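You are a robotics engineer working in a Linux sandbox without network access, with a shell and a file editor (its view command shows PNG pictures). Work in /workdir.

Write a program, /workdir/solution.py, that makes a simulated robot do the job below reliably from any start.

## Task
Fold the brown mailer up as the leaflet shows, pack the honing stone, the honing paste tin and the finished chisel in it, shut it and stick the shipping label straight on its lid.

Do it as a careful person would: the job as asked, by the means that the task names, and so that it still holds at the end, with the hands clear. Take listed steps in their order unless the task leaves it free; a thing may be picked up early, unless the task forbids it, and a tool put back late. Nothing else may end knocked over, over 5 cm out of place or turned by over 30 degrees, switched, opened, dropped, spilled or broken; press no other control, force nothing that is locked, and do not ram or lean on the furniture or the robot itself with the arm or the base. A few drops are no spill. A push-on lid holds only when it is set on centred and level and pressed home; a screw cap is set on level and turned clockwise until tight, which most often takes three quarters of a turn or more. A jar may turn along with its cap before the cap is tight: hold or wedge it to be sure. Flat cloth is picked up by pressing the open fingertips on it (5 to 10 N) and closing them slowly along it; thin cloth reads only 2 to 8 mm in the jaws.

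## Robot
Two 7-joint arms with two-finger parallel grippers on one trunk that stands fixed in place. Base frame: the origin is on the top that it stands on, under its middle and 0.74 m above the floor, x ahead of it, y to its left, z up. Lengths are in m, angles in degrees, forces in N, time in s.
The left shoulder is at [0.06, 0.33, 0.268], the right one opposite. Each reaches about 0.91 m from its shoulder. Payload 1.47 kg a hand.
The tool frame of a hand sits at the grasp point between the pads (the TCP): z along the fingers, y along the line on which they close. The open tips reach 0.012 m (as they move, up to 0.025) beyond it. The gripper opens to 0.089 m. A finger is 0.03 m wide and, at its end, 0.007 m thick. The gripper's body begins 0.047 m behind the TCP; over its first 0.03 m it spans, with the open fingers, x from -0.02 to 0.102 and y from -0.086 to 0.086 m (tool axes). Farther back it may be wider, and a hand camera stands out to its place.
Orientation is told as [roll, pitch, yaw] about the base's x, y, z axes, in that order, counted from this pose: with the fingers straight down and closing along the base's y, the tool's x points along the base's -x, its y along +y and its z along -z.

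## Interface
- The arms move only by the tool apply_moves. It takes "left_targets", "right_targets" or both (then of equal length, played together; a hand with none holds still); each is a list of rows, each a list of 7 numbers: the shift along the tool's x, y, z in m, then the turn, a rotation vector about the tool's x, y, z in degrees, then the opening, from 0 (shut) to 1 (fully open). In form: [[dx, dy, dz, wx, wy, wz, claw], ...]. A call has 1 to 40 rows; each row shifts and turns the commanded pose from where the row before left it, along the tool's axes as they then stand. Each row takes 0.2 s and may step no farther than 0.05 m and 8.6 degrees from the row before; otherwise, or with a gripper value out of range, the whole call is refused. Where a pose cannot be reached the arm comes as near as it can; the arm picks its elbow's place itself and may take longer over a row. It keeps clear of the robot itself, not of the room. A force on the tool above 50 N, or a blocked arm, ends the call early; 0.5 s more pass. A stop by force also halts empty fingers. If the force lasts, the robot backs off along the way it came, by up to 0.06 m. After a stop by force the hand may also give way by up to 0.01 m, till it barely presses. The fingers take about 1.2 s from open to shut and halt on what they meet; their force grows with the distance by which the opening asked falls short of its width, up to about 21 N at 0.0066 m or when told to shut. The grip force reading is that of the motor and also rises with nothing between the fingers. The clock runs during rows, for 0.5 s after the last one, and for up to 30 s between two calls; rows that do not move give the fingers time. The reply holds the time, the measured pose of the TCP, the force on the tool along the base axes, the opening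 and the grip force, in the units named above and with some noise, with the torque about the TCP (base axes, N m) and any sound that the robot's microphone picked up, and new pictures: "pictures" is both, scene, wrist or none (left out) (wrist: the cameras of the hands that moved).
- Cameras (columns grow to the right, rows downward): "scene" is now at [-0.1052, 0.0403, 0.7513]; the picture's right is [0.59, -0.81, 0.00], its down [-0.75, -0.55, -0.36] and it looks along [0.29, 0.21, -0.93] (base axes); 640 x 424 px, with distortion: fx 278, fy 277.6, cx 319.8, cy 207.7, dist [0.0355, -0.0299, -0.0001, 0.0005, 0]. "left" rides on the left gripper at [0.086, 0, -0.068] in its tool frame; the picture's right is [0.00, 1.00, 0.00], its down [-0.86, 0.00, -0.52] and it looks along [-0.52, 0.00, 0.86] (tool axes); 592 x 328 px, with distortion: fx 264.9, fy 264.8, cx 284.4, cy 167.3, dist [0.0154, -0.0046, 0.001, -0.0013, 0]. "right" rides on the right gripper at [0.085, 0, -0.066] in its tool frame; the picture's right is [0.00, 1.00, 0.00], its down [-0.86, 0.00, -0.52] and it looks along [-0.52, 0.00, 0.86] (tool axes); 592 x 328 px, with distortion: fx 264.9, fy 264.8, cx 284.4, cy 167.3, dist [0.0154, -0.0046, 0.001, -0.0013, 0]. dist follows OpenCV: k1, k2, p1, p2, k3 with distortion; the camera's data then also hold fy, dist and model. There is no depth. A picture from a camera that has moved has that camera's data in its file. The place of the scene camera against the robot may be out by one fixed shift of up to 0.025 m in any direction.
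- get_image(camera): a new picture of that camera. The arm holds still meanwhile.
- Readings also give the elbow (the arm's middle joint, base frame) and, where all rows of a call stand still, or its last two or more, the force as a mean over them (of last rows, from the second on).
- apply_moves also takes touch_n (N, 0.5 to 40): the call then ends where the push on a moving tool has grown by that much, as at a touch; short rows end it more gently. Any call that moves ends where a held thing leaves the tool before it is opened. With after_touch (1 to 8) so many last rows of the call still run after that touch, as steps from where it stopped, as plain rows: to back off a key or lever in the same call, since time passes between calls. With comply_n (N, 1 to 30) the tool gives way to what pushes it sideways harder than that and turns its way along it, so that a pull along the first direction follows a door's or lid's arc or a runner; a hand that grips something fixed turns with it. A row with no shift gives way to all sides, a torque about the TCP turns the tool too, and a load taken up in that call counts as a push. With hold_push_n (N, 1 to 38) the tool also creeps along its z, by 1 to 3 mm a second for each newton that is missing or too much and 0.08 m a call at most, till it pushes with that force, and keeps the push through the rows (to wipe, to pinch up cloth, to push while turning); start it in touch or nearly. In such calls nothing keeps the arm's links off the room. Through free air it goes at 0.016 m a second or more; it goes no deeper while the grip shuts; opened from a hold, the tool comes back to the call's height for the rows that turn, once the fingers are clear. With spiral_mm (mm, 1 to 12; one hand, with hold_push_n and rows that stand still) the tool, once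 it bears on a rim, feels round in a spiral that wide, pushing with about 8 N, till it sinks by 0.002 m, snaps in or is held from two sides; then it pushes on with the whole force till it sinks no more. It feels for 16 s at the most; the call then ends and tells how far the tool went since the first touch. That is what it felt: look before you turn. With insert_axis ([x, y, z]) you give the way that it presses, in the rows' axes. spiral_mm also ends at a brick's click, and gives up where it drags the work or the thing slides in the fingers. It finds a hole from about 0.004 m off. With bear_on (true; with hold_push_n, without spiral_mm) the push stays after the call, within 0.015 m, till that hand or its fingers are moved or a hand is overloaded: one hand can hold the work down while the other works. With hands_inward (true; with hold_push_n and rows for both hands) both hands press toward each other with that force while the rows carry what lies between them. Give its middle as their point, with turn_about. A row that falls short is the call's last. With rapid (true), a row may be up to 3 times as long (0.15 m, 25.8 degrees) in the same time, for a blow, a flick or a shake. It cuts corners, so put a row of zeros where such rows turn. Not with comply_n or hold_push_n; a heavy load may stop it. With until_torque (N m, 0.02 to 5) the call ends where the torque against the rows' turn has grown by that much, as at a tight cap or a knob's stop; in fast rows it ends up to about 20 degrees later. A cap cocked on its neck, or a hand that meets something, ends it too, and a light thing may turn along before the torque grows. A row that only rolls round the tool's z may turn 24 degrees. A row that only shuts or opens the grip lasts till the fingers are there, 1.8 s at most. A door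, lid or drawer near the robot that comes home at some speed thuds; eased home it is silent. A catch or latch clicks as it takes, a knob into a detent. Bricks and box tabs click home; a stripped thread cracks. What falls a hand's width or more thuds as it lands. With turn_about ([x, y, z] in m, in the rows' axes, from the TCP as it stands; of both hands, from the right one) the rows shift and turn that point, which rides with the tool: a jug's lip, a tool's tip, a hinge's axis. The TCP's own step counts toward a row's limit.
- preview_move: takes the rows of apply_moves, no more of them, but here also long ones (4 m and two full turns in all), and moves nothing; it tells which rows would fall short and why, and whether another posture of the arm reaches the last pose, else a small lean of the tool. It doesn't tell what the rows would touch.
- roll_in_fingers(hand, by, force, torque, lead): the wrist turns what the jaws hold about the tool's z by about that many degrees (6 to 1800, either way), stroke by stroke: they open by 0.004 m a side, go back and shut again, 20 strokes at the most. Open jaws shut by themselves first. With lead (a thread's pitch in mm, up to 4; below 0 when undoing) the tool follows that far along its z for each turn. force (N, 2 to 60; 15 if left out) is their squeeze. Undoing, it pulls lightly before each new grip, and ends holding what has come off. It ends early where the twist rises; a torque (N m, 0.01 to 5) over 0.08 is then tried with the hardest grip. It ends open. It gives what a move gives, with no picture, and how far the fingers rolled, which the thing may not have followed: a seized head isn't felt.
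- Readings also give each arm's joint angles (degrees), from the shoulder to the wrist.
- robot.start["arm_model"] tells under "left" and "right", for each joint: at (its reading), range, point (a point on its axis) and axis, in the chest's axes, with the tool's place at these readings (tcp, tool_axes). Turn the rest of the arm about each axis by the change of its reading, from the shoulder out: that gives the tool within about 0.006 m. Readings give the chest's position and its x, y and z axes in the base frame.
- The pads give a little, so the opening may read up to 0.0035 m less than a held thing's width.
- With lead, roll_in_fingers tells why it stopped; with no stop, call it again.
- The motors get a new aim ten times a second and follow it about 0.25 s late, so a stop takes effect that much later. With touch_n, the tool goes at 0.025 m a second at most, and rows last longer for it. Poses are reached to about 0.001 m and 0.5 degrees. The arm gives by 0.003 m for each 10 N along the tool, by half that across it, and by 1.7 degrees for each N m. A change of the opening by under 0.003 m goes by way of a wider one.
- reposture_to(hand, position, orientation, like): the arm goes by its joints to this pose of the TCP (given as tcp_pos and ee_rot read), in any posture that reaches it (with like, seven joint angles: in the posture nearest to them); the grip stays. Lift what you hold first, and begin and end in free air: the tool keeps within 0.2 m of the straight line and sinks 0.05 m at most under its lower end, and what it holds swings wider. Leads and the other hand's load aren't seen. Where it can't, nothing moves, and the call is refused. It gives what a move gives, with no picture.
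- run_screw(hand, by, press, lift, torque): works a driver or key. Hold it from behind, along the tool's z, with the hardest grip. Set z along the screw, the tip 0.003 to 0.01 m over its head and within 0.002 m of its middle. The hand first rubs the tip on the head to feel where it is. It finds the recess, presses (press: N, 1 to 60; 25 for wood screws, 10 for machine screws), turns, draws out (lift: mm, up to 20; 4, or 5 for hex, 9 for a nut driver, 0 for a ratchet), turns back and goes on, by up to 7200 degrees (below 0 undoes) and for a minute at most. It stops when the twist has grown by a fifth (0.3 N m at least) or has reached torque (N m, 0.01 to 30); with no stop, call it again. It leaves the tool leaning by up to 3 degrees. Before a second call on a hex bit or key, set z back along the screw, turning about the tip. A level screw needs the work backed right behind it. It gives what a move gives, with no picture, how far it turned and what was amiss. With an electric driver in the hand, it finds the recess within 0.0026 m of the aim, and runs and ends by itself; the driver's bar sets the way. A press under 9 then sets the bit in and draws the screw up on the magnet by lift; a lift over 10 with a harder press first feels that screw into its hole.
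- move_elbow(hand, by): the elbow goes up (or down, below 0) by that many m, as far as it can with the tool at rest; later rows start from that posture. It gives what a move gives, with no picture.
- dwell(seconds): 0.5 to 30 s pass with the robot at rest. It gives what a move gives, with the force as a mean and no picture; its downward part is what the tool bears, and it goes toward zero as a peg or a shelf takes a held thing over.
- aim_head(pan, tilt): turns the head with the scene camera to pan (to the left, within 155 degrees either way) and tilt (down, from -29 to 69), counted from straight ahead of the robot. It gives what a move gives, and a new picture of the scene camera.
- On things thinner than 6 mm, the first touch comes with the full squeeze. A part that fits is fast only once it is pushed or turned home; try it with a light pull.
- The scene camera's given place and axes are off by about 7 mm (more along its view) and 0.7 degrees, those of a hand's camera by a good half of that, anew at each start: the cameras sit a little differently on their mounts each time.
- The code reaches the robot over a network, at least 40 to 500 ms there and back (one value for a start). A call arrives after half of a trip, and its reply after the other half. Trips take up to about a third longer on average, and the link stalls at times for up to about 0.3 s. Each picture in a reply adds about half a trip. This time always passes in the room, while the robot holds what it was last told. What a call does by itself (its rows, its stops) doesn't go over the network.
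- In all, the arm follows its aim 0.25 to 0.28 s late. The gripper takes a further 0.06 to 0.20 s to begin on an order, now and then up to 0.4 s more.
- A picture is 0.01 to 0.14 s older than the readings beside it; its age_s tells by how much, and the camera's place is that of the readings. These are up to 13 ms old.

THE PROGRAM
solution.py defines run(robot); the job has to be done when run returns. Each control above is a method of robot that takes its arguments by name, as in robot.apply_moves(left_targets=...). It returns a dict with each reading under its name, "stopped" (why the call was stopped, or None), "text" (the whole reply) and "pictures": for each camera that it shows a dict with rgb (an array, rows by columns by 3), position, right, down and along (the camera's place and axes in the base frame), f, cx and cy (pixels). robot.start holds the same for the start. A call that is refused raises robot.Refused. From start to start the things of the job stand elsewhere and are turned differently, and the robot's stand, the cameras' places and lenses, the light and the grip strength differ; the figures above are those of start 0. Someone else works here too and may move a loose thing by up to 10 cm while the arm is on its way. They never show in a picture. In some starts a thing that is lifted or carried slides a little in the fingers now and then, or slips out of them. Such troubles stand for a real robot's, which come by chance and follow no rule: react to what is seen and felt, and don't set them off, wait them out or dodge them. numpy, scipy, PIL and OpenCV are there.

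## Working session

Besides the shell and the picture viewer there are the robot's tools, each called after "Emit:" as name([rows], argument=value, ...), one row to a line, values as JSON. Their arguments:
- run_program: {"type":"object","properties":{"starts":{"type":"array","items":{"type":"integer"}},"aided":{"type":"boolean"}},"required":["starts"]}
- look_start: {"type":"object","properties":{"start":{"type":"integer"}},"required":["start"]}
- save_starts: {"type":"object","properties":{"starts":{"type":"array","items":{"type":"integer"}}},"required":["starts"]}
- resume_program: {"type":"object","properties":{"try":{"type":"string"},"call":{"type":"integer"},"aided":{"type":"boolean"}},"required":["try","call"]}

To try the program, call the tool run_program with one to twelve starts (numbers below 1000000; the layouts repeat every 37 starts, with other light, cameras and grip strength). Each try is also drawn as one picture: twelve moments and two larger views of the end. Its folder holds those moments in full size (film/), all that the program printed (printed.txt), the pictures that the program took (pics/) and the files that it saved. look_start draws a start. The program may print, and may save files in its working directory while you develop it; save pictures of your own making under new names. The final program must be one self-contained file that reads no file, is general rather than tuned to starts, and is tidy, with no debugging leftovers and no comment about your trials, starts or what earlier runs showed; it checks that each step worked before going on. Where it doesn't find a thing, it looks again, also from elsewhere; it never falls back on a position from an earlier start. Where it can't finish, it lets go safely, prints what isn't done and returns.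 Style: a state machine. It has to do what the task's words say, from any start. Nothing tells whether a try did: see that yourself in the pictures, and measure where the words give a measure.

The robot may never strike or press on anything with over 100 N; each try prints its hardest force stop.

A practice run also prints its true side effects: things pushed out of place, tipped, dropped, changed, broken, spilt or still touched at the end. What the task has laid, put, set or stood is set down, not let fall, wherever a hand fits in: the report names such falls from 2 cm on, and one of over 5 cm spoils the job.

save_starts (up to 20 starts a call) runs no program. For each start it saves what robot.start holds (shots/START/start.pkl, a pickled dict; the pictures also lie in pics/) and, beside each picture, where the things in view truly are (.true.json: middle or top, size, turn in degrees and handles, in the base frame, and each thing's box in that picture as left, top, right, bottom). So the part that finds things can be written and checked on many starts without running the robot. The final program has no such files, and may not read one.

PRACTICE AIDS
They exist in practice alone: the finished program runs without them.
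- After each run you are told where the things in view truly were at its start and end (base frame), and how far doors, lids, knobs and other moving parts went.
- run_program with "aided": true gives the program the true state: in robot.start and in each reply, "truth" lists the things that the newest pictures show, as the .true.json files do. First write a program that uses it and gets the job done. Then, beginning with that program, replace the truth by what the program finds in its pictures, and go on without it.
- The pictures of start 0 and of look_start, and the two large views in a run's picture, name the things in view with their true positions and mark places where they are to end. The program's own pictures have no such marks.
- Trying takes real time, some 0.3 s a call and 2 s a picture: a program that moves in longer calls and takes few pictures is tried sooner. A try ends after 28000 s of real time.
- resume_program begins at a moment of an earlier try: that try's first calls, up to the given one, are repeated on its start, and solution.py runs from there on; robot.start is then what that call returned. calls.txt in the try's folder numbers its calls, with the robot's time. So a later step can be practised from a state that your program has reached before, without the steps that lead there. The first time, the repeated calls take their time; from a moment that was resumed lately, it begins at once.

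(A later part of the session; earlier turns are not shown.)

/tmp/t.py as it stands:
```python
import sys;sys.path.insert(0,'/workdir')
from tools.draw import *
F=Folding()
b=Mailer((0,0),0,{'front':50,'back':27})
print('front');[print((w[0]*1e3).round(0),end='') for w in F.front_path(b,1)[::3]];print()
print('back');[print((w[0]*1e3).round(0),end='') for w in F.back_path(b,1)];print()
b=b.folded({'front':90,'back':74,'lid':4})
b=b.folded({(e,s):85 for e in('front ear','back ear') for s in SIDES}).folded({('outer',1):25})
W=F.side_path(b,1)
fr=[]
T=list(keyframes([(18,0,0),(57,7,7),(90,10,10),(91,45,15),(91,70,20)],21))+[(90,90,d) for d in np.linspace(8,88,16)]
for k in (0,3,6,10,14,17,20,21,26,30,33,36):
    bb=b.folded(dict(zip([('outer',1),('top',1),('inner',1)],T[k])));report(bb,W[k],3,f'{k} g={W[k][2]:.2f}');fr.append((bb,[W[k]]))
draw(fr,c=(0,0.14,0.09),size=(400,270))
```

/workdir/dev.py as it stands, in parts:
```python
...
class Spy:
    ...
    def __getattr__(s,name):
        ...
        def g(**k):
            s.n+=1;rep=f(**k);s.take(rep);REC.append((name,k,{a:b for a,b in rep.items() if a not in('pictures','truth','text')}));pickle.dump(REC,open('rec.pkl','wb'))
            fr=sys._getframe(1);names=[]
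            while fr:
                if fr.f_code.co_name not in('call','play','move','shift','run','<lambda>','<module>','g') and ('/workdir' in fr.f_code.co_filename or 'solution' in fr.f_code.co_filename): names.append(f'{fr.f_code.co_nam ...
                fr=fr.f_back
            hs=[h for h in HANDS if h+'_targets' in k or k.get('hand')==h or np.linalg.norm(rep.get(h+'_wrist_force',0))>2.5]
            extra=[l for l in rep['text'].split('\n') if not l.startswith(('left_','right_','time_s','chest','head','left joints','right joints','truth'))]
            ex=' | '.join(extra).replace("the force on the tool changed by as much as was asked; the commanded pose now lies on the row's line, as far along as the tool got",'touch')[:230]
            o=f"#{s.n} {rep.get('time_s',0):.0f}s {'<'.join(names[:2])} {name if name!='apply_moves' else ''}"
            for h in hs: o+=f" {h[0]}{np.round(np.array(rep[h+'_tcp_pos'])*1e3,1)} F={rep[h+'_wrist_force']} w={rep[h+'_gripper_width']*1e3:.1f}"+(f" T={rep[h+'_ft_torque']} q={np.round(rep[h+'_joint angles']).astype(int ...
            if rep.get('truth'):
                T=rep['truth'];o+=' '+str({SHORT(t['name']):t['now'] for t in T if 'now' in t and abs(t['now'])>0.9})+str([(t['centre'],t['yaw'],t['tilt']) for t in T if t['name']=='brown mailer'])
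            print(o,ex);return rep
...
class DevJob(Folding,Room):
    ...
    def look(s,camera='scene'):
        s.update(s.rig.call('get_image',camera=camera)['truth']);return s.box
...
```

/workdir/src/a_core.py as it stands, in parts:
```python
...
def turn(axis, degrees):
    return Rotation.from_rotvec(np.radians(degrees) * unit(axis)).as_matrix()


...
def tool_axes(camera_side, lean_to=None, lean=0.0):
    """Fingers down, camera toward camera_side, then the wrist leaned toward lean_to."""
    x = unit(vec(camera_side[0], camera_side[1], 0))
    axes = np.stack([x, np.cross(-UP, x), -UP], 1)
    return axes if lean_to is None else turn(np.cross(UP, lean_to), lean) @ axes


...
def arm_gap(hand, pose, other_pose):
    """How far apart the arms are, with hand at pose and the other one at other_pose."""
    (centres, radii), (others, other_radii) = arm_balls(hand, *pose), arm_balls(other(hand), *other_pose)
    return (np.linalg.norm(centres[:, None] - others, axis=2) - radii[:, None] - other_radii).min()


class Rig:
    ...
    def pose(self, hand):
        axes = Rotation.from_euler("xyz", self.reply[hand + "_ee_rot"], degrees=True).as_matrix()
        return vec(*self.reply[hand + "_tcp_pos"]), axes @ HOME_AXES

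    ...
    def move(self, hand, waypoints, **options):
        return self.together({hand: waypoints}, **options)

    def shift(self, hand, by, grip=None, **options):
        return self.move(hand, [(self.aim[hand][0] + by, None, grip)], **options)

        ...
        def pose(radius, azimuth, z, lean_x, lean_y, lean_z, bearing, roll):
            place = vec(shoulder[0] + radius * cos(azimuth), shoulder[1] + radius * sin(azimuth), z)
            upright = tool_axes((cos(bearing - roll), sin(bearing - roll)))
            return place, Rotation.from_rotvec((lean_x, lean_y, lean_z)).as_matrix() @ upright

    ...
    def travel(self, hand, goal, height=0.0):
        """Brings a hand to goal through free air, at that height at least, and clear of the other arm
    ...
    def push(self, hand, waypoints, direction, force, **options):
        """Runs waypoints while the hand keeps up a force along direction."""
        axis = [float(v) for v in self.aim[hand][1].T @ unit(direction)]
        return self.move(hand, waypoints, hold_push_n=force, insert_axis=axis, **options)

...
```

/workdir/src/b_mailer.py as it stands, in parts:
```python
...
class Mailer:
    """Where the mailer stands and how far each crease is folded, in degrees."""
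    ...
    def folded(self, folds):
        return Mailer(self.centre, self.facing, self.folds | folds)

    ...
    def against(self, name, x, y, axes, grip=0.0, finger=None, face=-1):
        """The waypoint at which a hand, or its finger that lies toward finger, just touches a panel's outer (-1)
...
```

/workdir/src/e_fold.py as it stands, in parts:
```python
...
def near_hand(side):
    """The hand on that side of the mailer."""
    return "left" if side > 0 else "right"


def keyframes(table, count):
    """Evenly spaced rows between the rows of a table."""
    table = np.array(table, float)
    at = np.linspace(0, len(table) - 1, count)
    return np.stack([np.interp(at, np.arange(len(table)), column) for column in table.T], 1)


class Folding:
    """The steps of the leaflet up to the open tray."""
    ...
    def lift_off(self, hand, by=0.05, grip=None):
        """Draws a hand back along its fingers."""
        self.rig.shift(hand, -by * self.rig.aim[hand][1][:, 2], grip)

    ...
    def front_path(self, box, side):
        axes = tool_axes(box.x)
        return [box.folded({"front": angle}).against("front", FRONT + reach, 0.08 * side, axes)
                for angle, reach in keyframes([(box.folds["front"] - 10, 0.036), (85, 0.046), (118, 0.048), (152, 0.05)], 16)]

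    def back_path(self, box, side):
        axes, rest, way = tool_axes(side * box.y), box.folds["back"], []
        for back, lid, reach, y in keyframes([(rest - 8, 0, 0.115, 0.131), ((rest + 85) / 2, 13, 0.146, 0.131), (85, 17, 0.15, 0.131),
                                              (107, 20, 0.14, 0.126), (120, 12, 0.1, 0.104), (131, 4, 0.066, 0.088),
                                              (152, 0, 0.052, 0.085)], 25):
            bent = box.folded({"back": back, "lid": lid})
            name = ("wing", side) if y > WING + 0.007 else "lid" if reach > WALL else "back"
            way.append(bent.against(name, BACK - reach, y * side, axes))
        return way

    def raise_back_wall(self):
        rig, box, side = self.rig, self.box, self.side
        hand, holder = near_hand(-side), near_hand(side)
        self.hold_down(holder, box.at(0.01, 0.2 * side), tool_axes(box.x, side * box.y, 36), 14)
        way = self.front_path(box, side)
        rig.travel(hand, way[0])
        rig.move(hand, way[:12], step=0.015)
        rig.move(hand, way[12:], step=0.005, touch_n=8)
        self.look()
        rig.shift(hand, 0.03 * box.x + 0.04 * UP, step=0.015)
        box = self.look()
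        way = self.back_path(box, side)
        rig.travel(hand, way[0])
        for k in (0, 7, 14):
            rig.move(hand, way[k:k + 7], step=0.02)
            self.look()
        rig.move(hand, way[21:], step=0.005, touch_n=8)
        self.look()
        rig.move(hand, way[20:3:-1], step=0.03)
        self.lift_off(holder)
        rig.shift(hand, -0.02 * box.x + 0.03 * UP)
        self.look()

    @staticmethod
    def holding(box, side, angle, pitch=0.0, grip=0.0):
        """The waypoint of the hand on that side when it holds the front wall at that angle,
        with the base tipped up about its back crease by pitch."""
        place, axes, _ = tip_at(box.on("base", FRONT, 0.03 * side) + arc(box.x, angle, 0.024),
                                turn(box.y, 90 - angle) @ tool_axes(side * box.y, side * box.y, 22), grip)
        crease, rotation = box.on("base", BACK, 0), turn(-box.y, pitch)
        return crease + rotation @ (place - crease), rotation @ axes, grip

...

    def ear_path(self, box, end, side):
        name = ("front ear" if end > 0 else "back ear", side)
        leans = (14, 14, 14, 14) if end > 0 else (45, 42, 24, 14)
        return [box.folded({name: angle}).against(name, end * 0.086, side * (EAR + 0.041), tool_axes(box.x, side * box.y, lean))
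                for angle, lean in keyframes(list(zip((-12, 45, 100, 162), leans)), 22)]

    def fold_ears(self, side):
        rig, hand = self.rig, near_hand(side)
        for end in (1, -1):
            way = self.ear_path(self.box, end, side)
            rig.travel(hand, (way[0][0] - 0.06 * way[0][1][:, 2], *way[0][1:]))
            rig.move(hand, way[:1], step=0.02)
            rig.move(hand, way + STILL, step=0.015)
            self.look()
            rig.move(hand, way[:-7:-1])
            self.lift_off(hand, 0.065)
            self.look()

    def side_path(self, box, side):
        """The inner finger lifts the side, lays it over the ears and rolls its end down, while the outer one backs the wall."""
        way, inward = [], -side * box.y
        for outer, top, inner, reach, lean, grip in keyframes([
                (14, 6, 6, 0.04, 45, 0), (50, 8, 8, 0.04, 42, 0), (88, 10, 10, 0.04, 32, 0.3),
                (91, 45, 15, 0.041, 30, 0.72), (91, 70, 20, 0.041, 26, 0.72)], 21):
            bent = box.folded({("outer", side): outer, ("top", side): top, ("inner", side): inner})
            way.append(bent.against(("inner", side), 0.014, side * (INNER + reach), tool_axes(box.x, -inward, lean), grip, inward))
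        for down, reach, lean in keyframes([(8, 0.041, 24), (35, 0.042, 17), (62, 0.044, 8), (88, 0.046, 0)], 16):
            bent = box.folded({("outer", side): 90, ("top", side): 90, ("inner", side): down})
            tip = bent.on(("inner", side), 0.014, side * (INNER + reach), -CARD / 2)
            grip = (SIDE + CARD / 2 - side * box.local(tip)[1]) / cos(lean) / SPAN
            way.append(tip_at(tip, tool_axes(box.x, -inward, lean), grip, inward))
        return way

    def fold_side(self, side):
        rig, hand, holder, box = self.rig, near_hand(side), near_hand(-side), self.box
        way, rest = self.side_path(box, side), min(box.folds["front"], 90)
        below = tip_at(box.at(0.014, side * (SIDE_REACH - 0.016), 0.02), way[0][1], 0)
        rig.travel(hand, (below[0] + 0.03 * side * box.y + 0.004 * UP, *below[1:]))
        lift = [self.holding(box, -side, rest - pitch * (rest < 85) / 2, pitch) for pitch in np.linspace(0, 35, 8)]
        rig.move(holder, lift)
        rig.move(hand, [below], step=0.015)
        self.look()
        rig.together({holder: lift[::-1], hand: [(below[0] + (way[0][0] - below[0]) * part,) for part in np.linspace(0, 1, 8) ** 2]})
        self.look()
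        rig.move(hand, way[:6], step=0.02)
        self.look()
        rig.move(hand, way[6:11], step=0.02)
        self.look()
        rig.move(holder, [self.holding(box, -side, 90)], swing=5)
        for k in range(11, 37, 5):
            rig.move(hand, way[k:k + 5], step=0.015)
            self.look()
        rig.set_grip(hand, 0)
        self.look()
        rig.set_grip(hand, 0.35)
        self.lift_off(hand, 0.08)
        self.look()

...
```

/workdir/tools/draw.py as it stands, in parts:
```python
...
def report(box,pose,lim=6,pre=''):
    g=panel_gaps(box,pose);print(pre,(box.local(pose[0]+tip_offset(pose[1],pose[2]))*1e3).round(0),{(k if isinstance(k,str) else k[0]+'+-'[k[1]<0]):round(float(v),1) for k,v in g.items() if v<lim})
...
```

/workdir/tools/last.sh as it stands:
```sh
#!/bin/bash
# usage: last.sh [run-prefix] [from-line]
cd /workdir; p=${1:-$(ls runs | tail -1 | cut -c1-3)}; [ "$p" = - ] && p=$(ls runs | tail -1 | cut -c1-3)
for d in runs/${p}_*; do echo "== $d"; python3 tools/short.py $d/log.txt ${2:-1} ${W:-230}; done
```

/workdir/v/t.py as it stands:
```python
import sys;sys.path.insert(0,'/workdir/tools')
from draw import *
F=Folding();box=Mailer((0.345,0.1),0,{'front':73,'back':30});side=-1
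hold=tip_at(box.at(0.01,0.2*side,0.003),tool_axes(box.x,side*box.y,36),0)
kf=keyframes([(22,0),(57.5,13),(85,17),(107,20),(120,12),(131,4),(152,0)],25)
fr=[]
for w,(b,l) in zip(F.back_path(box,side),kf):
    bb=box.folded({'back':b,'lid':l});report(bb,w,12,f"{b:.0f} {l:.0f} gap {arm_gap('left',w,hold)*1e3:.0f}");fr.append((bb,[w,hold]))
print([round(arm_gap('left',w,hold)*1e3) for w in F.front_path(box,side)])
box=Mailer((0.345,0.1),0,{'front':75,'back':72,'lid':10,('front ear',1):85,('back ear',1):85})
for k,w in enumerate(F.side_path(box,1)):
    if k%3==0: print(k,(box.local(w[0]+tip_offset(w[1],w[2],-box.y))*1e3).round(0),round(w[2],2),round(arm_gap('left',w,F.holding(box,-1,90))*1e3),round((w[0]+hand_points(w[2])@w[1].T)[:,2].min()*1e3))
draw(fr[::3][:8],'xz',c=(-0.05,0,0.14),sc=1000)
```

View /workdir/v/a.png

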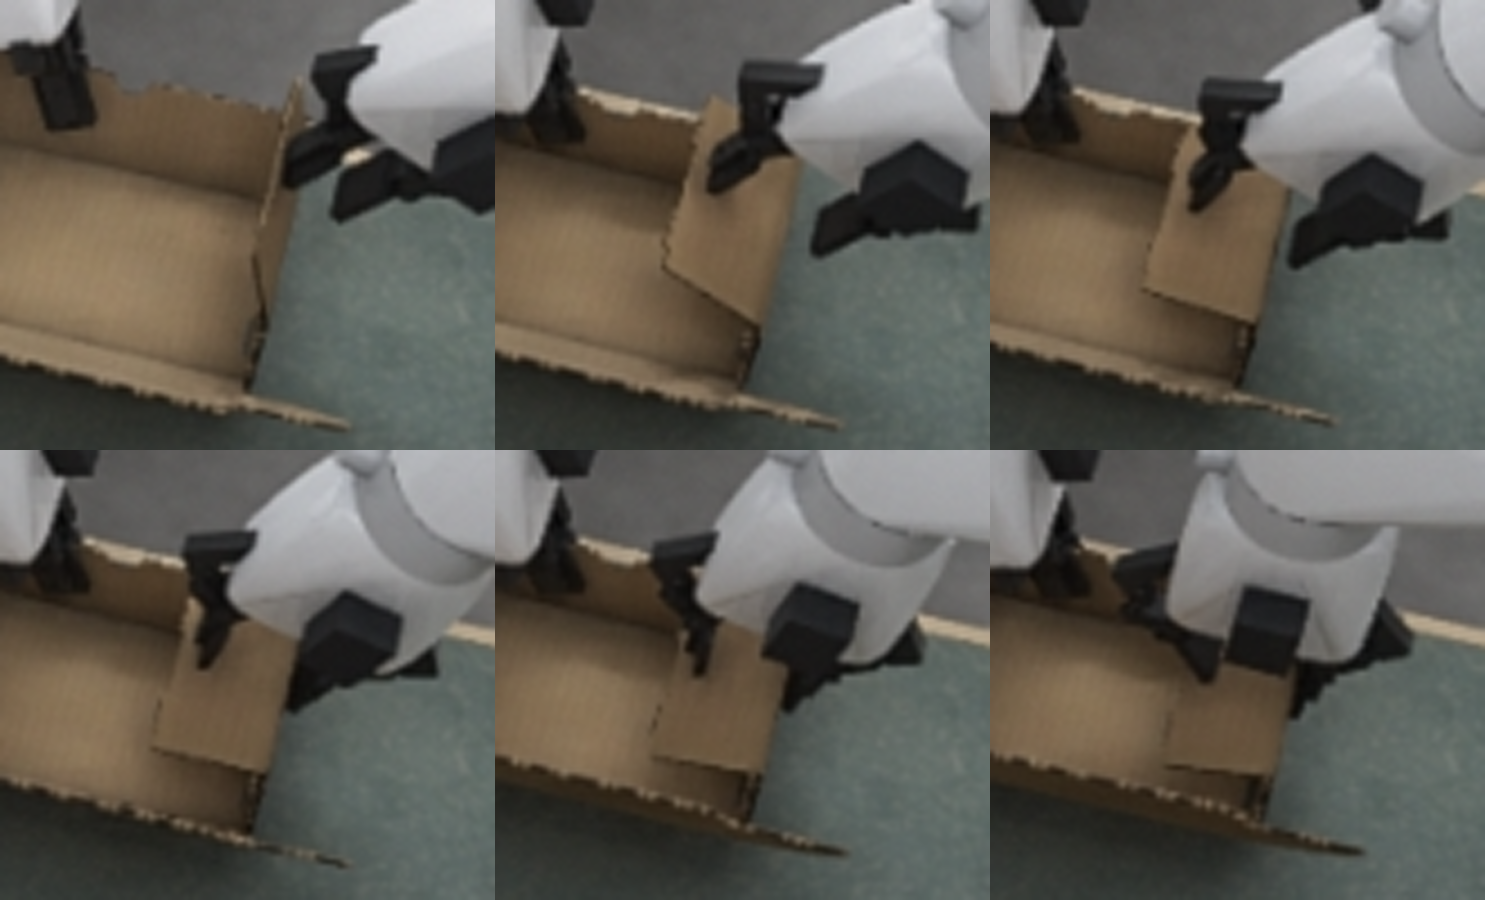

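```bash
cd /workdir
python3 - <<'E'
p='/workdir/src/e_fold.py';s=open(p).read()
s=s.replace('''against("front", FRONT + reach, 0.08 * side, axes)
                for angle, reach in keyframes([(box.folds["front"] - 10, 0.036), (85, 0.046), (118, 0.048), (152, 0.05)], 16)]''','''against("front", FRONT + reach, 0.088 * side, axes)
                for angle, reach in keyframes([(box.folds["front"] - 10, 0.036), (85, 0.046), (120, 0.05), (140, 0.054)], 16)]''')
s=s.replace("(152, 0, 0.052, 0.085)], 25)","(142, 0, 0.054, 0.085)], 25)")
s=s.replace("box.at(0.01, 0.2 * side), tool_axes(box.x, side * box.y, 36), 14)","box.at(0.01, 0.185 * side), tool_axes(box.x, side * box.y, 39), 18)")
s=s.replace('''        rig.move(hand, way[:12], step=0.015)
        rig.move(hand, way[12:], step=0.005, touch_n=8)
''','''        rig.move(hand, way, step=0.015)
        self.crease(hand, -box.x)
''')
s=s.replace('''        rig.move(hand, way[21:], step=0.005, touch_n=8)
''','''        rig.move(hand, way[21:], step=0.01)
        self.crease(hand, box.x)
''')
s=s.replace('''    def raise_back_wall(self):''','''    def crease(self, hand, toward):
        for force in (10, 17, 24, 30, 36):
            self.rig.push(hand, STILL * 4, 0.45 * toward - UP, force)
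            self.look()

    def raise_back_wall(self):''')
s=s.replace('''            rig.move(hand, way[k:k + 5], step=0.015)
            self.look()
''','''            felt = rig.move(hand, way[k:k + 5], step=0.015, touch_n=18)
            self.look()
''')
open(p,'w').write(s)
p='/workdir/dev.py';s=open(p).read()
s=s.replace("('call','play','move',","('call','play','together','move',")
s=s.replace("""(f" ELBOW{rep[h+'_elbow'][2]:.2f}" if rep[h+'_elbow'][2]<0.45 else '')""","""(f" ELBOW{rep[h+'_elbow'][2]:.2f}" if rep[h+'_elbow'][2]<0.3 else '')""")
open(p,'w').write(s)
E
python3 v/t.py | tail -20 | head -8
```

```text
128 6 gap 28 [-19. -92.  63.] {'back': 10.8, 'lid': 0.0, 'wing-': 0.0}
131 4 gap 27 [-22. -88.  55.] {'back': 4.8, 'lid': -0.0, 'back ear-': 7.7, 'wing-': -0.0}
136 3 gap 21 [-19. -87.  48.] {'back': 2.4, 'lid': -1.2, 'back ear-': 4.7, 'wing-': -1.2}
142 2 gap 18 [-19. -86.  44.] {'back': 1.7, 'lid': 1.5, 'back ear-': 5.3, 'wing-': 1.8}
147 1 gap 19 [-22. -86.  43.] {'back': 8.0, 'lid': 8.3, 'back ear-': 9.0, 'wing-': 8.8}
152 0 gap 17 [-22. -85.  39.] {'back': 10.2, 'lid': 11.5, 'back ear-': 11.2, 'wing-': 11.8}
[87, 86, 84, 83, 81, 79, 77, 74, 72, 69, 66, 64, 63, 61, 56, 55]
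0 [ 14. 226.  22.] 0.0 236 18
```

Emit:
resume_program(try="036_start33", call=34, aided=true)

```text
start 33: the program ran to its end; ended at 233 s after 119 calls; force stops 0; side effects: pk box front is still touched; picture: runs/038_start33/film.png
truly, at the start (base frame, m): brown mailer middle [0.321, 0.116, 0.002], turned 90.0 degrees; honing stone middle [0.418, -0.334, 0.009], turned -102.0 degrees; brown mailer inside top [0.317, 0.116, 0.003], turned 90.0 degrees; honing paste tin middle [0.411, -0.218, 0.009], turned -25.0 degrees; finished chisel middle [0.256, -0.209, 0.01], turned -154.0 degrees; shipping label middle [0.162, 0.565, 0.075], turned 71.0 degrees; brown mailer right front ear middle [0.412, 0.248, 0.002], turned to -0.0 degrees (shut 90.0, open 0.0); brown mailer right outer wall middle [0.321, 0.256, 0.002], turned to 0.0 degrees (shut 90.0, open 0.0); brown mailer right wall top middle [0.321, 0.29, 0.002], turned to 0.0 degrees (shut 90.0, open 0.0); brown mailer left inner wall middle [0.32, -0.094, 0.002], turned to 0.0 degrees (shut 90.0, open 0.0); brown mailer right inner wall middle [0.321, 0.325, 0.002], turned to 0.0 degrees (shut 90.0, open 0.0); brown mailer front wall middle [0.413, 0.115, 0.002], turned to 0.0 degrees (shut 90.0, open 0.0); brown mailer left wall top middle [0.32, -0.059, 0.002], turned to 0.0 degrees (shut 90.0, open 0.0); brown mailer left front ear middle [0.412, -0.017, 0.002], turned to -0.0 degrees (shut 90.0, open 0.0); brown mailer right back ear middle [0.229, 0.248, 0.002], turned to 0.0 degrees (shut 90.0, open 0.0); brown mailer left outer wall middle [0.32, -0.024, 0.002], turned to 0.0 degrees (shut 90.0, open 0.0)
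truly, at the end (base frame, m): brown mailer middle [0.346, 0.101, 0.002], turned 90.0 degrees; honing stone middle [0.418, -0.334, 0.009], turned -102.0 degrees; brown mailer inside top [0.342, 0.101, 0.004], turned 90.0 degrees; honing paste tin middle [0.411, -0.218, 0.009], turned -25.0 degrees; finished chisel middle [0.256, -0.209, 0.01], turned -154.0 degrees; brown mailer front wall middle [0.407, 0.101, 0.033], turned to 90.0 degrees (shut 90.0, open 0.0); brown mailer left inner wall middle [0.346, -0.018, 0.074], turned to 1.4 degrees (shut 90.0, open 0.0); brown mailer left wall top middle [0.346, -0.045, 0.053], turned to 91.0 degrees (shut 90.0, open 0.0); brown mailer left lid wing middle [0.276, -0.007, 0.128], turned to 58.5 degrees (shut 90.0, open 0.0); brown mailer right front ear middle [0.424, 0.228, 0.032], turned to -37.0 degrees (shut 90.0, open 0.0); brown mailer left outer wall middle [0.346, -0.028, 0.027], turned to 49.5 degrees (shut 90.0, open 0.0); brown mailer left front ear middle [0.424, -0.026, 0.033], turned to -37.1 degrees (shut 90.0, open 0.0); brown mailer right outer wall middle [0.346, 0.241, 0.002], turned to 0.8 degrees (shut 90.0, open 0.0); brown mailer left back ear middle [0.264, -0.027, 0.029], turned to -30.7 degrees (shut 90.0, open 0.0); brown mailer back wall middle [0.277, 0.101, 0.033], turned to 77.3 degrees (shut 90.0, open 0.0); brown mailer lid middle [0.257, 0.102, 0.122], turned to -0.7 degrees (shut 90.0, open 0.0)
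truly, parts that move: brown mailer right front ear turns from 90 (shut) to 0 (open) degrees: -0 at the start, -76.5 to -0 on the way, -37 at the end; brown mailer right outer wall turns from 90 (shut) to 0 (open) degrees: 0 at the start, -0.1 to 0.8 on the way, 0.8 at the end; brown mailer right wall top turns from 90 (shut) to 0 (open) degrees: 0 at the start, 0 to 0.1 on the way, 0 at the end; brown mailer left inner wall turns from 90 (shut) to 0 (open) degrees: 0 at the start, -2.3 to 13.5 on the way, 1.4 at the end; brown mailer right inner wall turns from 90 (shut) to 0 (open) degrees: 0 at the start, 0 to 0 on the way, 0 at the end; brown mailer front wall turns from 90 (shut) to 0 (open) degrees: 0 at the start, 0 to 163 on the way, 90 at the end; brown mailer left wall top turns from 90 (shut) to 0 (open) degrees: 0 at the start, -0.6 to 152.9 on the way, 91 at the end; brown mailer left front ear turns from 90 (shut) to 0 (open) degrees: -0 at the start, -76.5 to -0 on the way, -37.1 at the end
```

```bash
cd /workdir && W=200 tools/last.sh - 1 | grep -v "pic $"
```

```text
== runs/038_start33
#1 67s travel<hold_down:21 r[393.4 -78.8 35.5] w0.0 {front=47 back=31} box(348 117 2 10 0) 
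#2 69s press<hold_down:22 r[392.7 -79.1 24.8] row 4 (right hand): touch
#3 70s push<press:302 r[392.7 -79.2 23.8] F-3.5,-6,20 
#4 71s push<press:306 r[392.6 -79.4 23.8] F0.3,3.8,16 
#5 72s push<press:306 r[392.6 -79.3 23.8] F-1.0,-0.8,19 
#6 77s travel<raise_back_wall:136 l[490.5 50.3 46.4] w0.0 {lid=3} 
#7 81s raise_back_wall:137 l[392.4 33 66.9] F7,1.9,3.0 r[391.7 -78.5 23.9] F-2.5,-0.6,19 {-front ear=-3 front=138 +front ear=-3} box(341 116 2 12 0) 
#8 82s push<crease:128 l[390.3 32.4 64.3] F5,4.3,6 {-front ear=-9 front=141 +front ear=-9} 
#10 84s push<crease:128 l[387.8 32 60.9] F4.5,6,13 {-front ear=-17 front=145 +front ear=-17} 
#12 85s push<crease:128 l[385.5 31.3 57.6] F1.6,8,22 {-front ear=-27 front=149 +front ear=-27} 
#14 87s push<crease:128 l[383.4 30.8 53.4] F1.7,12,28 {-front ear=-41 front=153 +front ear=-41} 
#16 88s push<crease:128 l[379.5 29.9 44.3] F1.8,12,29 {-front ear=-74 front=163 +front ear=-74} 
#18 0s look<raise_back_wall:139 pic {-front ear=-76 +front ear=-76}
#19 90s raise_back_wall:140 l[401.9 34.8 69.3] F1.0,1.4,1.0 {-front ear=-37 front=129 +front ear=-37} 
#21 94s travel<raise_back_wall:143 l[149.1 -62 71.6] {front=92} 
#22 97s raise_back_wall:145 l[269 -33.2 172.2] {-lid wing=3 lid=9 back=75} 
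#24 100s raise_back_wall:145 l[362.7 -2.1 141.1] F-0.9,-1.1,1.8 {back=114} 
#26 102s raise_back_wall:145 l[337.8 24.2 78.9] F-0.6,-0.7,1.5 {-lid wing=1 lid=7 back=130} 
#28 104s raise_back_wall:147 l[339 26.1 66.9] F-1.4,-1.1,8 {-back ear=-4 back=139} 
#29 105s push<crease:128 l[339.6 26.6 64.4] F-1.9,-1.5,8 {-back ear=-8 back=141} 
#31 107s push<crease:128 l[341.9 27 61.3] F-1.7,1.3,14 {-back ear=-16 back=144} 
#33 108s push<crease:128 l[344.6 27.4 57.6] F-6,1.6,20 {-back ear=-25 back=148} 
#35 110s push<crease:128 l[346.4 28 54.4] F-9,3.7,26 {-back ear=-36 back=151} 
#37 112s push<crease:128 l[349 28.4 49.1] F-8,4.7,28 {-back ear=-56 back=157 lid=-6 front=81} 
#39 0s look<raise_back_wall:149 pic {-back ear=-61 lid=-8}
#40 116s raise_back_wall:150 l[228.7 -40.3 146.5] {-back ear=-30 back=90} 
#41 117s lift_off<raise_back_wall:151 r[396.1 -110.3 54.8] 
#42 118s raise_back_wall:152 l[208.8 -45 175.7] F0.3,-0.1,1.3 
#43 0s look<raise_back_wall:153 pic {+back ear=-30}
SAVED back at call 77
#44 125s travel<park:290 l[358.7 479.9 242.3] 
#45 129s travel<take_front_wall:167 r[431.8 67.4 107.6] w36.2 
#46 130s take_front_wall:168 r[417.1 89.5 48.7] 
#47 132s set_grip<take_front_wall:169 r[417.5 89.1 48.7] w2.8 
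#49 134s carry:180 r[450.9 48.1 48.8] {back=88} box(390 100 2 -10 0) 
#51 137s travel<fold_ears:198 l[511 241.7 106.9] 
#52 138s fold_ears:199 l[510.3 227.9 48.1] {+front ear=-58 back=87} 
#53 143s fold_ears:200 l[439.9 169.5 53.2] {+front ear=-37} 
#55 145s fold_ears:202 l[430.1 197.9 54.7] 
#56 146s lift_off<fold_ears:203 l[434 214 117.4] 
#58 149s travel<fold_ears:198 l[332.9 316.7 84] 
#59 150s fold_ears:199 l[326.5 274.6 42.4] {+back ear=-52} 
#60 155s fold_ears:200 l[369.2 181.9 51.6] F0.3,2.0,-1.3 {front=84 +back ear=-23 -front ear=-33 back=59 +lid wing=109 lid=-1} box(389 99 5 -9 3) 
#62 157s fold_ears:202 l[387.5 207.8 51.5] {+lid wing=66 back=67} box(390 100 3 -10 2) 
#63 158s lift_off<fold_ears:203 l[391.9 231.4 113.4] {+lid wing=56 back=71} 
#65 161s carry:180 r[413.2 60.2 48.6] {back=73} box(346 101 2 0 1) 
#67 162s set_grip<leave_front_wall:185 r[413.2 60.2 48.6] w36.0 
#68 163s lift_off<leave_front_wall:186 r[419 32.4 112.2] 
SAVED ears1 at call 102
#69 168s travel<park:290 r[360.4 -481.5 241.3] F-0.3,-0.3,1.5 
#70 172s travel<take_front_wall:167 l[420.3 163.3 106.6] w36.0 
#71 173s take_front_wall:168 l[413.2 139 47.4] 
#72 175s set_grip<take_front_wall:169 l[413.1 139.2 47.3] w2.8 
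#74 177s carry:180 l[449.6 150 47.7] box(390 101 2 10 0) 
#76 181s travel<fold_ears:198 r[510.7 -41.7 108.5] w0.0 
#77 183s fold_ears:199 r[507.3 -28.8 50.1] {-front ear=-54 -back ear=-23} 
#78 188s fold_ears:200 r[437.3 29.4 53.6] {-front ear=-37} 
#80 190s fold_ears:202 r[429.4 2.8 55.4] 
#81 191s lift_off<fold_ears:203 r[431.5 -14.3 118.5] 
#83 193s travel<fold_ears:198 r[324.7 -119.6 81] 
#84 194s fold_ears:199 r[317.5 -77.6 38.9] {-back ear=-49 back=88} 
#85 199s fold_ears:200 l[448.8 149.9 47.7] F-1.2,2.7,1.8 w3.2 r[362.6 16.6 56.7] F0.3,-2.0,-0.4 {-back ear=-23 back=62 -lid wing=108} box(388 102 4 9 2) 
#87 201s fold_ears:202 r[380.1 -9.5 60.7] {-lid wing=64 back=69} 
#88 202s lift_off<fold_ears:203 r[386.1 -34 119.6] {-lid wing=55 back=72} box(389 101 2 10 1) 
#90 205s carry:180 l[412.1 138 47.6] w2.8 {back=74} box(345 100 2 0 0) 
SAVED ears-1 at call 125
#92 206s travel<fold_side:225 r[362 -171.3 41.4] 
#93 209s fold_side:227 l[375.7 139.5 117.5] {front=72 +back ear=-21} box(331 102 42 0 29) 
#94 210s fold_side:228 r[361.2 -140.8 38.2] F-0.8,1.1,-1.4 
#96 212s fold_side:230 l[412 139.4 47.9] w3.4 r[360.8 -144.2 39.8] {front=84 -inner=6 -wall top=7 -outer=13} box(346 102 2 0 0) 
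#98 214s fold_side:232 r[359.9 -95.9 105.7] {-outer=49} 
#100 216s fold_side:234 l[412.3 140 47.7] F-0.5,3.1,0.1 r[359.5 -27.7 126.6] F0.7,-2.7,-0.1 w25.9 {-inner=9 -wall top=11 -outer=85 -lid wing=94 -front ear=-51 -back ear=-28 back=71} 
#102 217s fold_side:236 l[407.6 139.3 48] F-1.3,2.6,-0.5 {front=91 -front ear=-61} 
#103 220s fold_side:238 l[407.9 138.8 48] F0.7,2.1,-1.2 r[359.1 -5.8 93.1] w64.9 {-inner=14 -outer=89 -front ear=-69 -lid wing=59 -back ear=-31} 
#104 0s look<fold_side:239 pic {-wall top=44}
#105 221s fold_side:238 r[359.4 1.6 73.8] F0.3,-1.9,2.1 {-wall top=77 -inner=12} 
#107 224s fold_side:238 r[360 4.3 60.5] F0.6,-1.0,1.5 w48.5 {-wall top=111 -inner=9 -outer=84 -front ear=-60 back=73} 
#109 226s fold_side:238 l[407.8 139.2 47.6] F0.0,2.0,-1.8 r[359.4 1.5 52.4] F-0.4,-0.9,1.8 w34.7 {-inner=6 -wall top=135 -outer=82 -front ear=-55} 
#111 228s fold_side:238 l[408 140.1 47.9] F1.3,3.3,-1.1 r[360.7 -1.2 49.1] F-0.7,-3.3,8 w23.8 {-outer=83 -wall top=153 -inner=3 -front ear=-57 -back ear=-33 back=76} 
#113 229s fold_side:238 {-inner=-2} 
#115 230s set_grip<fold_side:240 
#117 231s set_grip<fold_side:242 r[360.1 -4.6 44.5] w31.7 {-inner=6 -outer=78 -front ear=-49 back=78} 
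#118 232s lift_off<fold_side:243 r[358.9 -5.6 123.9] {-inner=1 -outer=50 -front ear=-37 -back ear=-31} 
#119 0s look<fold_side:244 pic {-wall top=91}
SAVED side at call 153
336.0412006378174
```

```bash
cd /workdir
python3 - <<'E'
p='/workdir/src/e_fold.py';s=open(p).read()
s=s.replace('''        self.crease(hand, -box.x)
''','')
s=s.replace('''        rig.move(hand, way[21:], step=0.01)
        self.crease(hand, box.x)
''','''        rig.move(hand, way[21:], step=0.01)
        self.crease(hand, box.folded({"back": 160}).against("back", BACK - 0.055, 0.085 * side, way[0][1])[0])
''')
i=s.index("    def crease(");j=s.index("    def raise_back_wall")
s=s[:i]+'''    def crease(self, hand, goal):
        """Presses on till the hand is there, although the arm gives."""
        for _ in range(4):
            short = goal - self.rig.pose(hand)[0]
            if short[2] > -0.0015 or np.linalg.norm(self.rig.force(hand)) > 36:
                break
            self.rig.shift(hand, short, step=0.004)

'''+s[j:]
s=s.replace('''    def holding(box, side, angle, pitch=0.0, grip=0.0):
        """The waypoint of the hand on that side when it holds the front wall at that angle,
        with the base tipped up about its back crease by pitch."""''','''    def holding(box, side, angle, tilt=0.0, grip=0.0):
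        """The waypoint of the hand on that side when it holds the front wall at that angle,
        with the base tipped up about that side's crease by tilt."""''')
s=s.replace('''crease, rotation = box.on("base", BACK, 0), turn(-box.y, pitch)
        return''','''crease, rotation = box.on("base", 0, side * SIDE), turn(-side * box.x, tilt)
        return''')
i=s.index("    def ear_path(");j=s.index("    def side_path")
s=s[:i]+'''    def ear_path(self, box, end, side):
        """The hand leans out of the way of the lid and its wing."""
        name, way = ("front ear" if end > 0 else "back ear", side), []
        table = [(0, 90, 14), (168, 90, 14)] if end > 0 else [(0, 90, 53), (45, 88, 52), (88, 66, 42), (130, 42, 30), (168, 32, 27)]
        for angle, bearing, lean in keyframes(table, 21):
            axes = tool_axes(box.x, cos(bearing) * box.x + sin(bearing) * side * box.y, lean)
            way.append(box.folded({name: angle}).against(name, end * 0.087, side * (EAR + 0.04), axes))
        behind = 0.014 + 0.057 * sin(max(0, -box.folds[name]))
        return [(way[0][0] + end * behind * box.x, *way[0][1:])] + way

    def fold_ears(self, side):
        rig, hand = self.rig, near_hand(side)
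        for end in (1, -1):
            way = self.ear_path(self.box, end, side)
            rig.travel(hand, (way[0][0] - 0.05 * way[0][1][:, 2], *way[0][1:]))
            rig.move(hand, way + STILL, step=0.02)
            self.look()
            rig.move(hand, way[:-10:-1])
            self.lift_off(hand, 0.065)
            self.look()

'''+s[j:]
s=s.replace("lift = [self.holding(box, -side, rest - pitch * (rest < 85) / 2, pitch) for pitch in np.linspace(0, 35, 8)]","lift = [self.holding(box, -side, rest, tilt) for tilt in np.linspace(0, 9, 8)]")
s=s.replace("SIDE_REACH - 0.016","SIDE_REACH - 0.019")
open(p,'w').write(s)
E
cat > v/t.py <<'E'
import sys;sys.path.insert(0,'/workdir/tools')
from draw import *
F=Folding();side=1
for back,lid in((90,4),(82,0)):
  box=Mailer((0.39,0.1),-10,{'front':72,'back':back,'lid':lid,('front ear',1):88,('back ear',1):-30})
  kf=[-35]+list(keyframes([(0,),(45,),(88,),(130,),(168,)],21)[:,0])
  for w,a in list(zip(F.ear_path(box,-1,side),kf))[::(1 if back==90 else 4)]:
    report(box.folded({('back ear',1):a}),w,10,f"{a:.0f} gap {arm_gap('left',w,F.holding(box,-1,72))*1e3:.0f}")
E
python3 v/t.py
```

```text
-35 gap 232 [-121.  145.   27.] {'back ear+': 9.7}
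0 gap 204 [-78. 145.  27.] {'back ear+': -0.0}
9 gap 202 [-72. 147.  27.] {'back ear+': 0.0}
18 gap 199 [-65. 148.  27.] {'back ear+': -0.0}
27 gap 194 [-58. 148.  27.] {'back ear+': 0.0}
36 gap 189 [-51. 147.  27.] {'back ear+': 0.0}
45 gap 183 [-44. 144.  27.] {'back ear+': 0.0}
54 gap 176 [-38. 140.  27.] {'back ear+': 0.0}
62 gap 168 [-32. 135.  27.] {'back ear+': -0.0, 'wing+': 9.9}
71 gap 160 [-28. 129.  27.] {'back ear+': -0.0}
79 gap 151 [-24. 122.  27.] {'back ear+': 0.0}
88 gap 142 [-22. 114.  27.] {'back ear+': 0.0}
96 gap 135 [-21. 108.  27.] {'back ear+': -0.0}
105 gap 129 [-21. 103.  27.] {'back ear+': -0.0}
113 gap 120 [-21.  99.  27.] {'front ear+': 10.0, 'back ear+': 0.0}
122 gap 110 [-21.  94.  27.] {'front ear+': 9.7, 'back ear+': 0.0}
130 gap 101 [-22.  90.  27.] {'front ear+': 4.9, 'back ear+': 0.0}
138 gap 95 [-24.  85.  27.] {'front ear+': 4.1, 'back ear+': 0.0}
145 gap 90 [-26.  81.  27.] {'front': 9.4, 'front ear+': 8.1, 'back ear+': -0.0}
153 gap 86 [-29.  77.  27.] {'front': 6.4, 'front ear+': 9.8, 'back ear+': -0.0}
160 gap 82 [-33.  73.  27.] {'front': 6.2, 'front ear+': 7.0, 'back ear+': 0.0}
168 gap 79 [-38.  69.  27.] {'front': 5.4, 'back': 8.1, 'lid': 6.7, 'front ear+': 5.8, 'back ear+': -0.0, 'wing+': 6.1}
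-35 gap 237 [-127.  146.   25.] {}
27 gap 197 [-62. 148.  27.] {'back ear+': -0.0}
62 gap 170 [-36. 135.  31.] {'back ear+': -0.0}
96 gap 137 [-25. 108.  32.] {'back ear+': 0.0}
130 gap 102 [-27.  89.  32.] {'back ear+': -0.0}
160 gap 84 [-38.  72.  30.] {'front': 7.0, 'front ear+': 9.4, 'back ear+': -0.0}
```

```bash
cd /workdir && sed -i 's/end \* 0.087, side/end * 0.091, side/; s/        for end in (1, -1):\n            way = self.ear/X/' src/e_fold.py && python3 - <<'E'
p='/workdir/src/e_fold.py';s=open(p).read()
s=s.replace("for end in (1, -1):\n            way = self.ear","for end in (-1, 1):\n            way = self.ear")
open(p,'w').write(s)
E
python3 v/t.py | sed -n '2p;9p;19,22p'
```

```text
0 gap 204 [-78. 145.  31.] {'back ear+': -0.0}
62 gap 168 [-32. 135.  31.] {'back ear+': -0.0, 'wing+': 9.6}
145 gap 90 [-26.  81.  31.] {'back ear+': -0.0}
153 gap 86 [-29.  77.  31.] {'back ear+': -0.0}
160 gap 82 [-33.  73.  31.] {'front': 9.3, 'front ear+': 9.3, 'back ear+': 0.0}
168 gap 79 [-38.  69.  31.] {'front': 6.7, 'back': 8.1, 'lid': 6.4, 'front ear+': 9.5, 'back ear+': -0.0, 'wing+': 5.9}
```

Emit:
resume_program(try="036_start33", call=34, aided=true)

```text
start 33: the program ran to its end; ended at 217 s after 96 calls; force stops 0; side effects: pk box front is still touched; pk box left inner is still touched; picture: runs/039_start33/film.png
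truly, at the start (base frame, m): brown mailer middle [0.321, 0.116, 0.002], turned 90.0 degrees; honing stone middle [0.418, -0.334, 0.009], turned -102.0 degrees; brown mailer inside top [0.317, 0.116, 0.003], turned 90.0 degrees; honing paste tin middle [0.411, -0.218, 0.009], turned -25.0 degrees; finished chisel middle [0.256, -0.209, 0.01], turned -154.0 degrees; shipping label middle [0.162, 0.565, 0.075], turned 71.0 degrees; brown mailer right front ear middle [0.412, 0.248, 0.002], turned to -0.0 degrees (shut 90.0, open 0.0); brown mailer right outer wall middle [0.321, 0.256, 0.002], turned to 0.0 degrees (shut 90.0, open 0.0); brown mailer right wall top middle [0.321, 0.29, 0.002], turned to 0.0 degrees (shut 90.0, open 0.0); brown mailer left inner wall middle [0.32, -0.094, 0.002], turned to 0.0 degrees (shut 90.0, open 0.0); brown mailer right inner wall middle [0.321, 0.325, 0.002], turned to 0.0 degrees (shut 90.0, open 0.0); brown mailer front wall middle [0.413, 0.115, 0.002], turned to 0.0 degrees (shut 90.0, open 0.0); brown mailer left wall top middle [0.32, -0.059, 0.002], turned to 0.0 degrees (shut 90.0, open 0.0); brown mailer left front ear middle [0.412, -0.017, 0.002], turned to -0.0 degrees (shut 90.0, open 0.0); brown mailer right back ear middle [0.229, 0.248, 0.002], turned to 0.0 degrees (shut 90.0, open 0.0); brown mailer left outer wall middle [0.32, -0.024, 0.002], turned to 0.0 degrees (shut 90.0, open 0.0)
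truly, at the end (base frame, m): brown mailer middle [0.345, 0.104, 0.002], turned 90.0 degrees; honing stone middle [0.418, -0.334, 0.009], turned -102.0 degrees; brown mailer inside top [0.341, 0.104, 0.004], turned 90.0 degrees; honing paste tin middle [0.411, -0.218, 0.009], turned -25.0 degrees; finished chisel middle [0.256, -0.209, 0.01], turned -154.0 degrees; brown mailer front wall middle [0.407, 0.104, 0.034], turned to 89.6 degrees (shut 90.0, open 0.0); brown mailer left inner wall middle [0.345, -0.025, 0.082], turned to 61.0 degrees (shut 90.0, open 0.0); brown mailer right front ear middle [0.38, 0.209, 0.032], turned to 90.5 degrees (shut 90.0, open 0.0); brown mailer left wall top middle [0.345, -0.045, 0.056], turned to 19.3 degrees (shut 90.0, open 0.0); brown mailer left front ear middle [0.379, -0.001, 0.034], turned to 89.7 degrees (shut 90.0, open 0.0); brown mailer left outer wall middle [0.345, -0.024, 0.028], turned to 51.2 degrees (shut 90.0, open 0.0); brown mailer left lid wing middle [0.244, -0.015, 0.121], turned to 1.3 degrees (shut 90.0, open 0.0); brown mailer right outer wall middle [0.346, 0.244, 0.002], turned to 0.8 degrees (shut 90.0, open 0.0); brown mailer right back ear middle [0.299, 0.212, 0.039], turned to 84.0 degrees (shut 90.0, open 0.0); brown mailer back wall middle [0.272, 0.104, 0.032], turned to 69.3 degrees (shut 90.0, open 0.0); brown mailer right wall top middle [0.346, 0.279, 0.002], turned to 0.5 degrees (shut 90.0, open 0.0)
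truly, parts that move: brown mailer right front ear turns from 90 (shut) to 0 (open) degrees: -0 at the start, -3.5 to 170.6 on the way, 90.5 at the end; brown mailer right outer wall turns from 90 (shut) to 0 (open) degrees: 0 at the start, -0.3 to 8.9 on the way, 0.8 at the end; brown mailer right wall top turns from 90 (shut) to 0 (open) degrees: 0 at the start, 0 to 0.5 on the way, 0.5 at the end; brown mailer left inner wall turns from 90 (shut) to 0 (open) degrees: 0 at the start, 0 to 105.1 on the way, 61 at the end; brown mailer right inner wall turns from 90 (shut) to 0 (open) degrees: 0 at the start, 0 to 0.1 on the way, 0.1 at the end; brown mailer front wall turns from 90 (shut) to 0 (open) degrees: 0 at the start, 0 to 138.6 on the way, 89.6 at the end; brown mailer left wall top turns from 90 (shut) to 0 (open) degrees: 0 at the start, -0.6 to 46.2 on the way, 19.3 at the end; brown mailer left front ear turns from 90 (shut) to 0 (open) degrees: -0 at the start, -3.5 to 169.9 on the way, 89.7 at the end
```

```bash
cd /workdir && W=200 tools/last.sh - 6 | grep -v "pic $"
```

```text
== runs/039_start33
#6 77s travel<raise_back_wall:139 l[491.1 50.2 47.4] w0.0 {lid=3} 
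#7 80s raise_back_wall:140 l[392.3 33.4 66.7] F7,3.5,4.9 r[391.7 -78.4 23.7] F-2.0,-1.0,18 {-front ear=-3 front=138 +front ear=-3} box(342 116 2 12 0) 
#9 82s raise_back_wall:142 l[416.9 37.2 103.2] {front=71} 
#11 86s travel<raise_back_wall:145 l[151.1 -61.3 70.6] 
#12 90s raise_back_wall:147 l[269.7 -34 171.4] F-1.8,-0.9,0.9 {-lid wing=3 lid=9 back=75} 
#14 92s raise_back_wall:147 l[363.4 -3.4 140.7] {back=114} 
#16 94s raise_back_wall:147 l[339.6 23.4 78.9] F-0.8,-0.6,2.6 {-lid wing=1 lid=7 back=130} 
#18 96s raise_back_wall:149 l[339.1 25 66.1] F-1.4,-0.5,9 {-back ear=-4 back=139} 
#19 98s crease:132<raise_back_wall:150 l[344.5 26.5 58] F-15,-2.6,30 {-back ear=-19 back=147} 
#20 99s crease:132<raise_back_wall:150 l[348.1 27.3 52.9] F-18,-7,37 {-back ear=-33 back=153} 
#21 0s look<raise_back_wall:151 pic {-back ear=-35}
#22 104s raise_back_wall:152 l[228.9 -42.6 156.4] {-back ear=-16 lid=5 back=83 front=69} 
#23 105s lift_off<raise_back_wall:153 r[395.4 -111.2 56] 
#24 105s raise_back_wall:154 l[208.1 -48.3 185.7] 
#25 0s look<raise_back_wall:155 pic {+back ear=-16}
SAVED back at call 59
#26 111s travel<park:290 l[360.4 478.2 239.5] F-0.2,0.7,-1.3 
#27 115s travel<take_front_wall:169 r[455.7 73.7 102] w35.9 
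#28 117s take_front_wall:170 r[428.8 95.1 45.5] 
#29 118s set_grip<take_front_wall:171 r[429 95.1 45.9] w2.8 box(345 116 2 12 0) 
#31 120s carry:182 r[462.6 48.6 45.8] F0.0,0.0,3.9 {back=80} box(392 100 2 -10 0) 
#33 123s travel<fold_ears:204 l[316.2 321.3 71.4] r[462.8 48.1 45.7] F0.4,-0.8,3.6 
#34 129s fold_ears:205 l[370.8 178.4 55.1] r[462.4 48.1 45.7] F0.2,-0.9,6 {+back ear=160 back=72} 
#36 131s fold_ears:207 l[395.3 214.4 55.9] r[462.5 48.5 45.6] F-0.6,-2.0,3.6 {+back ear=103} 
#37 132s lift_off<fold_ears:208 l[420.2 243.3 109.3] {+back ear=84} 
#39 134s travel<fold_ears:204 l[533 240 98.7] r[462.7 48.5 45.5] F0.7,-2.8,7 
#40 140s fold_ears:205 l[454.2 162 60.3] r[461.8 48.4 45.2] F0.4,-0.7,5 w3.3 {+front ear=171} 
#42 143s fold_ears:207 l[445.7 205.7 66.6] {+front ear=103} 
#43 144s lift_off<fold_ears:208 l[449.2 220.8 131] {+front ear=91} 
#45 146s carry:182 r[425.4 62.4 45.4] F-1.0,1.0,1.7 w2.7 {-back ear=-14} box(347 100 2 0 0) 
#47 148s set_grip<leave_front_wall:187 r[426 61.2 44.2] w36.3 
#48 149s lift_off<leave_front_wall:188 r[446.6 33.8 105.4] 
SAVED ears1 at call 82
#49 154s travel<park:290 r[360.6 -479.6 240.5] 
#50 157s travel<take_front_wall:169 l[447.1 160.7 100.6] w36.0 
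#51 159s take_front_wall:170 l[425.4 136.4 44.2] 
#52 160s set_grip<take_front_wall:171 l[425.4 136.5 43.8] w2.9 
#54 163s carry:182 l[460.5 150 44] box(390 101 2 10 0) 
#56 166s travel<fold_ears:204 r[305.3 -124.2 68.6] w0.0 ELBOW0.29 
#57 172s fold_ears:205 r[363 21.2 56.9] F1.4,0.1,0.6 {-back ear=161 back=67} 
#59 174s fold_ears:207 r[386.4 -15.3 61] {-back ear=104} 
#60 175s lift_off<fold_ears:208 r[415.1 -43.7 114.4] {-back ear=85} 
#62 177s travel<fold_ears:204 r[531.8 -42.3 100.3] 
#63 183s fold_ears:205 r[453 36 60.5] {-front ear=170} 
#65 185s fold_ears:207 r[443.9 -7.6 67.1] {-front ear=101} 
#66 186s lift_off<fold_ears:208 r[446.7 -23.4 130.5] {-front ear=90} 
#68 188s carry:182 l[423 136.7 43.7] box(345 100 2 0 0) 
SAVED ears-1 at call 103
#70 190s travel<fold_side:230 r[361.6 -165.8 40.9] 
#71 193s fold_side:232 l[423.9 144.6 54.2] {+outer=9} box(346 102 18 0 9) 
#72 194s fold_side:233 r[361.5 -136.4 37.7] 
#74 196s fold_side:235 l[423.7 138.8 43.8] F1.0,1.9,-1.1 r[359.9 -143.3 38.7] F-2.3,-2.3,-1.1 {-inner=7 -wall top=8 -outer=12} box(346 102 2 0 0) 
#76 198s fold_side:237 r[361.2 -94.1 105.1] {-outer=50} 
#78 200s fold_side:239 r[360.5 -26.7 124.3] F0.6,-1.7,0.3 w26.2 {-outer=90 -back ear=91} 
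#80 202s fold_side:241 l[406.9 138.9 46.9] w2.5 {front=90} 
#81 204s fold_side:243 r[360.7 -4.6 92.1] F-0.9,-0.3,2.9 w64.1 {-inner=13 -back ear=98} 
#82 0s look<fold_side:244 pic {-wall top=46}
#83 206s fold_side:243 l[407.2 139 46.6] F-0.1,2.5,0.3 r[361.2 3.8 71.7] F0.1,-1.2,3.5 {-wall top=40 -inner=53} 
#85 208s fold_side:243 r[360.9 8.6 67.9] F-1.9,-6,19 w49.5 {-wall top=19 -inner=93 -front ear=101 -back ear=93} 
#87 209s fold_side:243 l[406.9 140.1 46.8] F-1.0,4.6,4.0 r[361.5 7 71.2] F0.3,-3.0,6 w41.2 {-wall top=14 -inner=100 -front ear=91 -back ear=91} box(345 104 2 0 0) row 5 (right hand): touch
#89 211s fold_side:243 l[406.8 141.1 46.9] F-0.3,2.7,-0.9 r[361.5 7.7 72.8] F-0.8,-1.4,2.9 w39.4 {-inner=103 -back ear=89} row 2 (right hand): touch
#90 0s look<fold_side:244 pic {-wall top=13}
#91 213s fold_side:243 r[361.4 8.5 73.9] F-0.5,-1.6,3.1 w37.8 row 2 (right hand): touch
#93 214s set_grip<fold_side:245 r[361.5 8.3 74] F-1.3,-2.6,3.9 w37.2 {-inner=105} 
#95 216s set_grip<fold_side:247 r[361.5 7.1 74.6] w35.8 
#96 217s lift_off<fold_side:248 r[362.9 -1 121.4] w44.3 {-inner=61 -wall top=19 -outer=51 -back ear=85} row 2 (right hand): the held thing left the tool
FAILED a move ended early: row 2 (right hand): the held thing left the tool
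297.1250751018524
```

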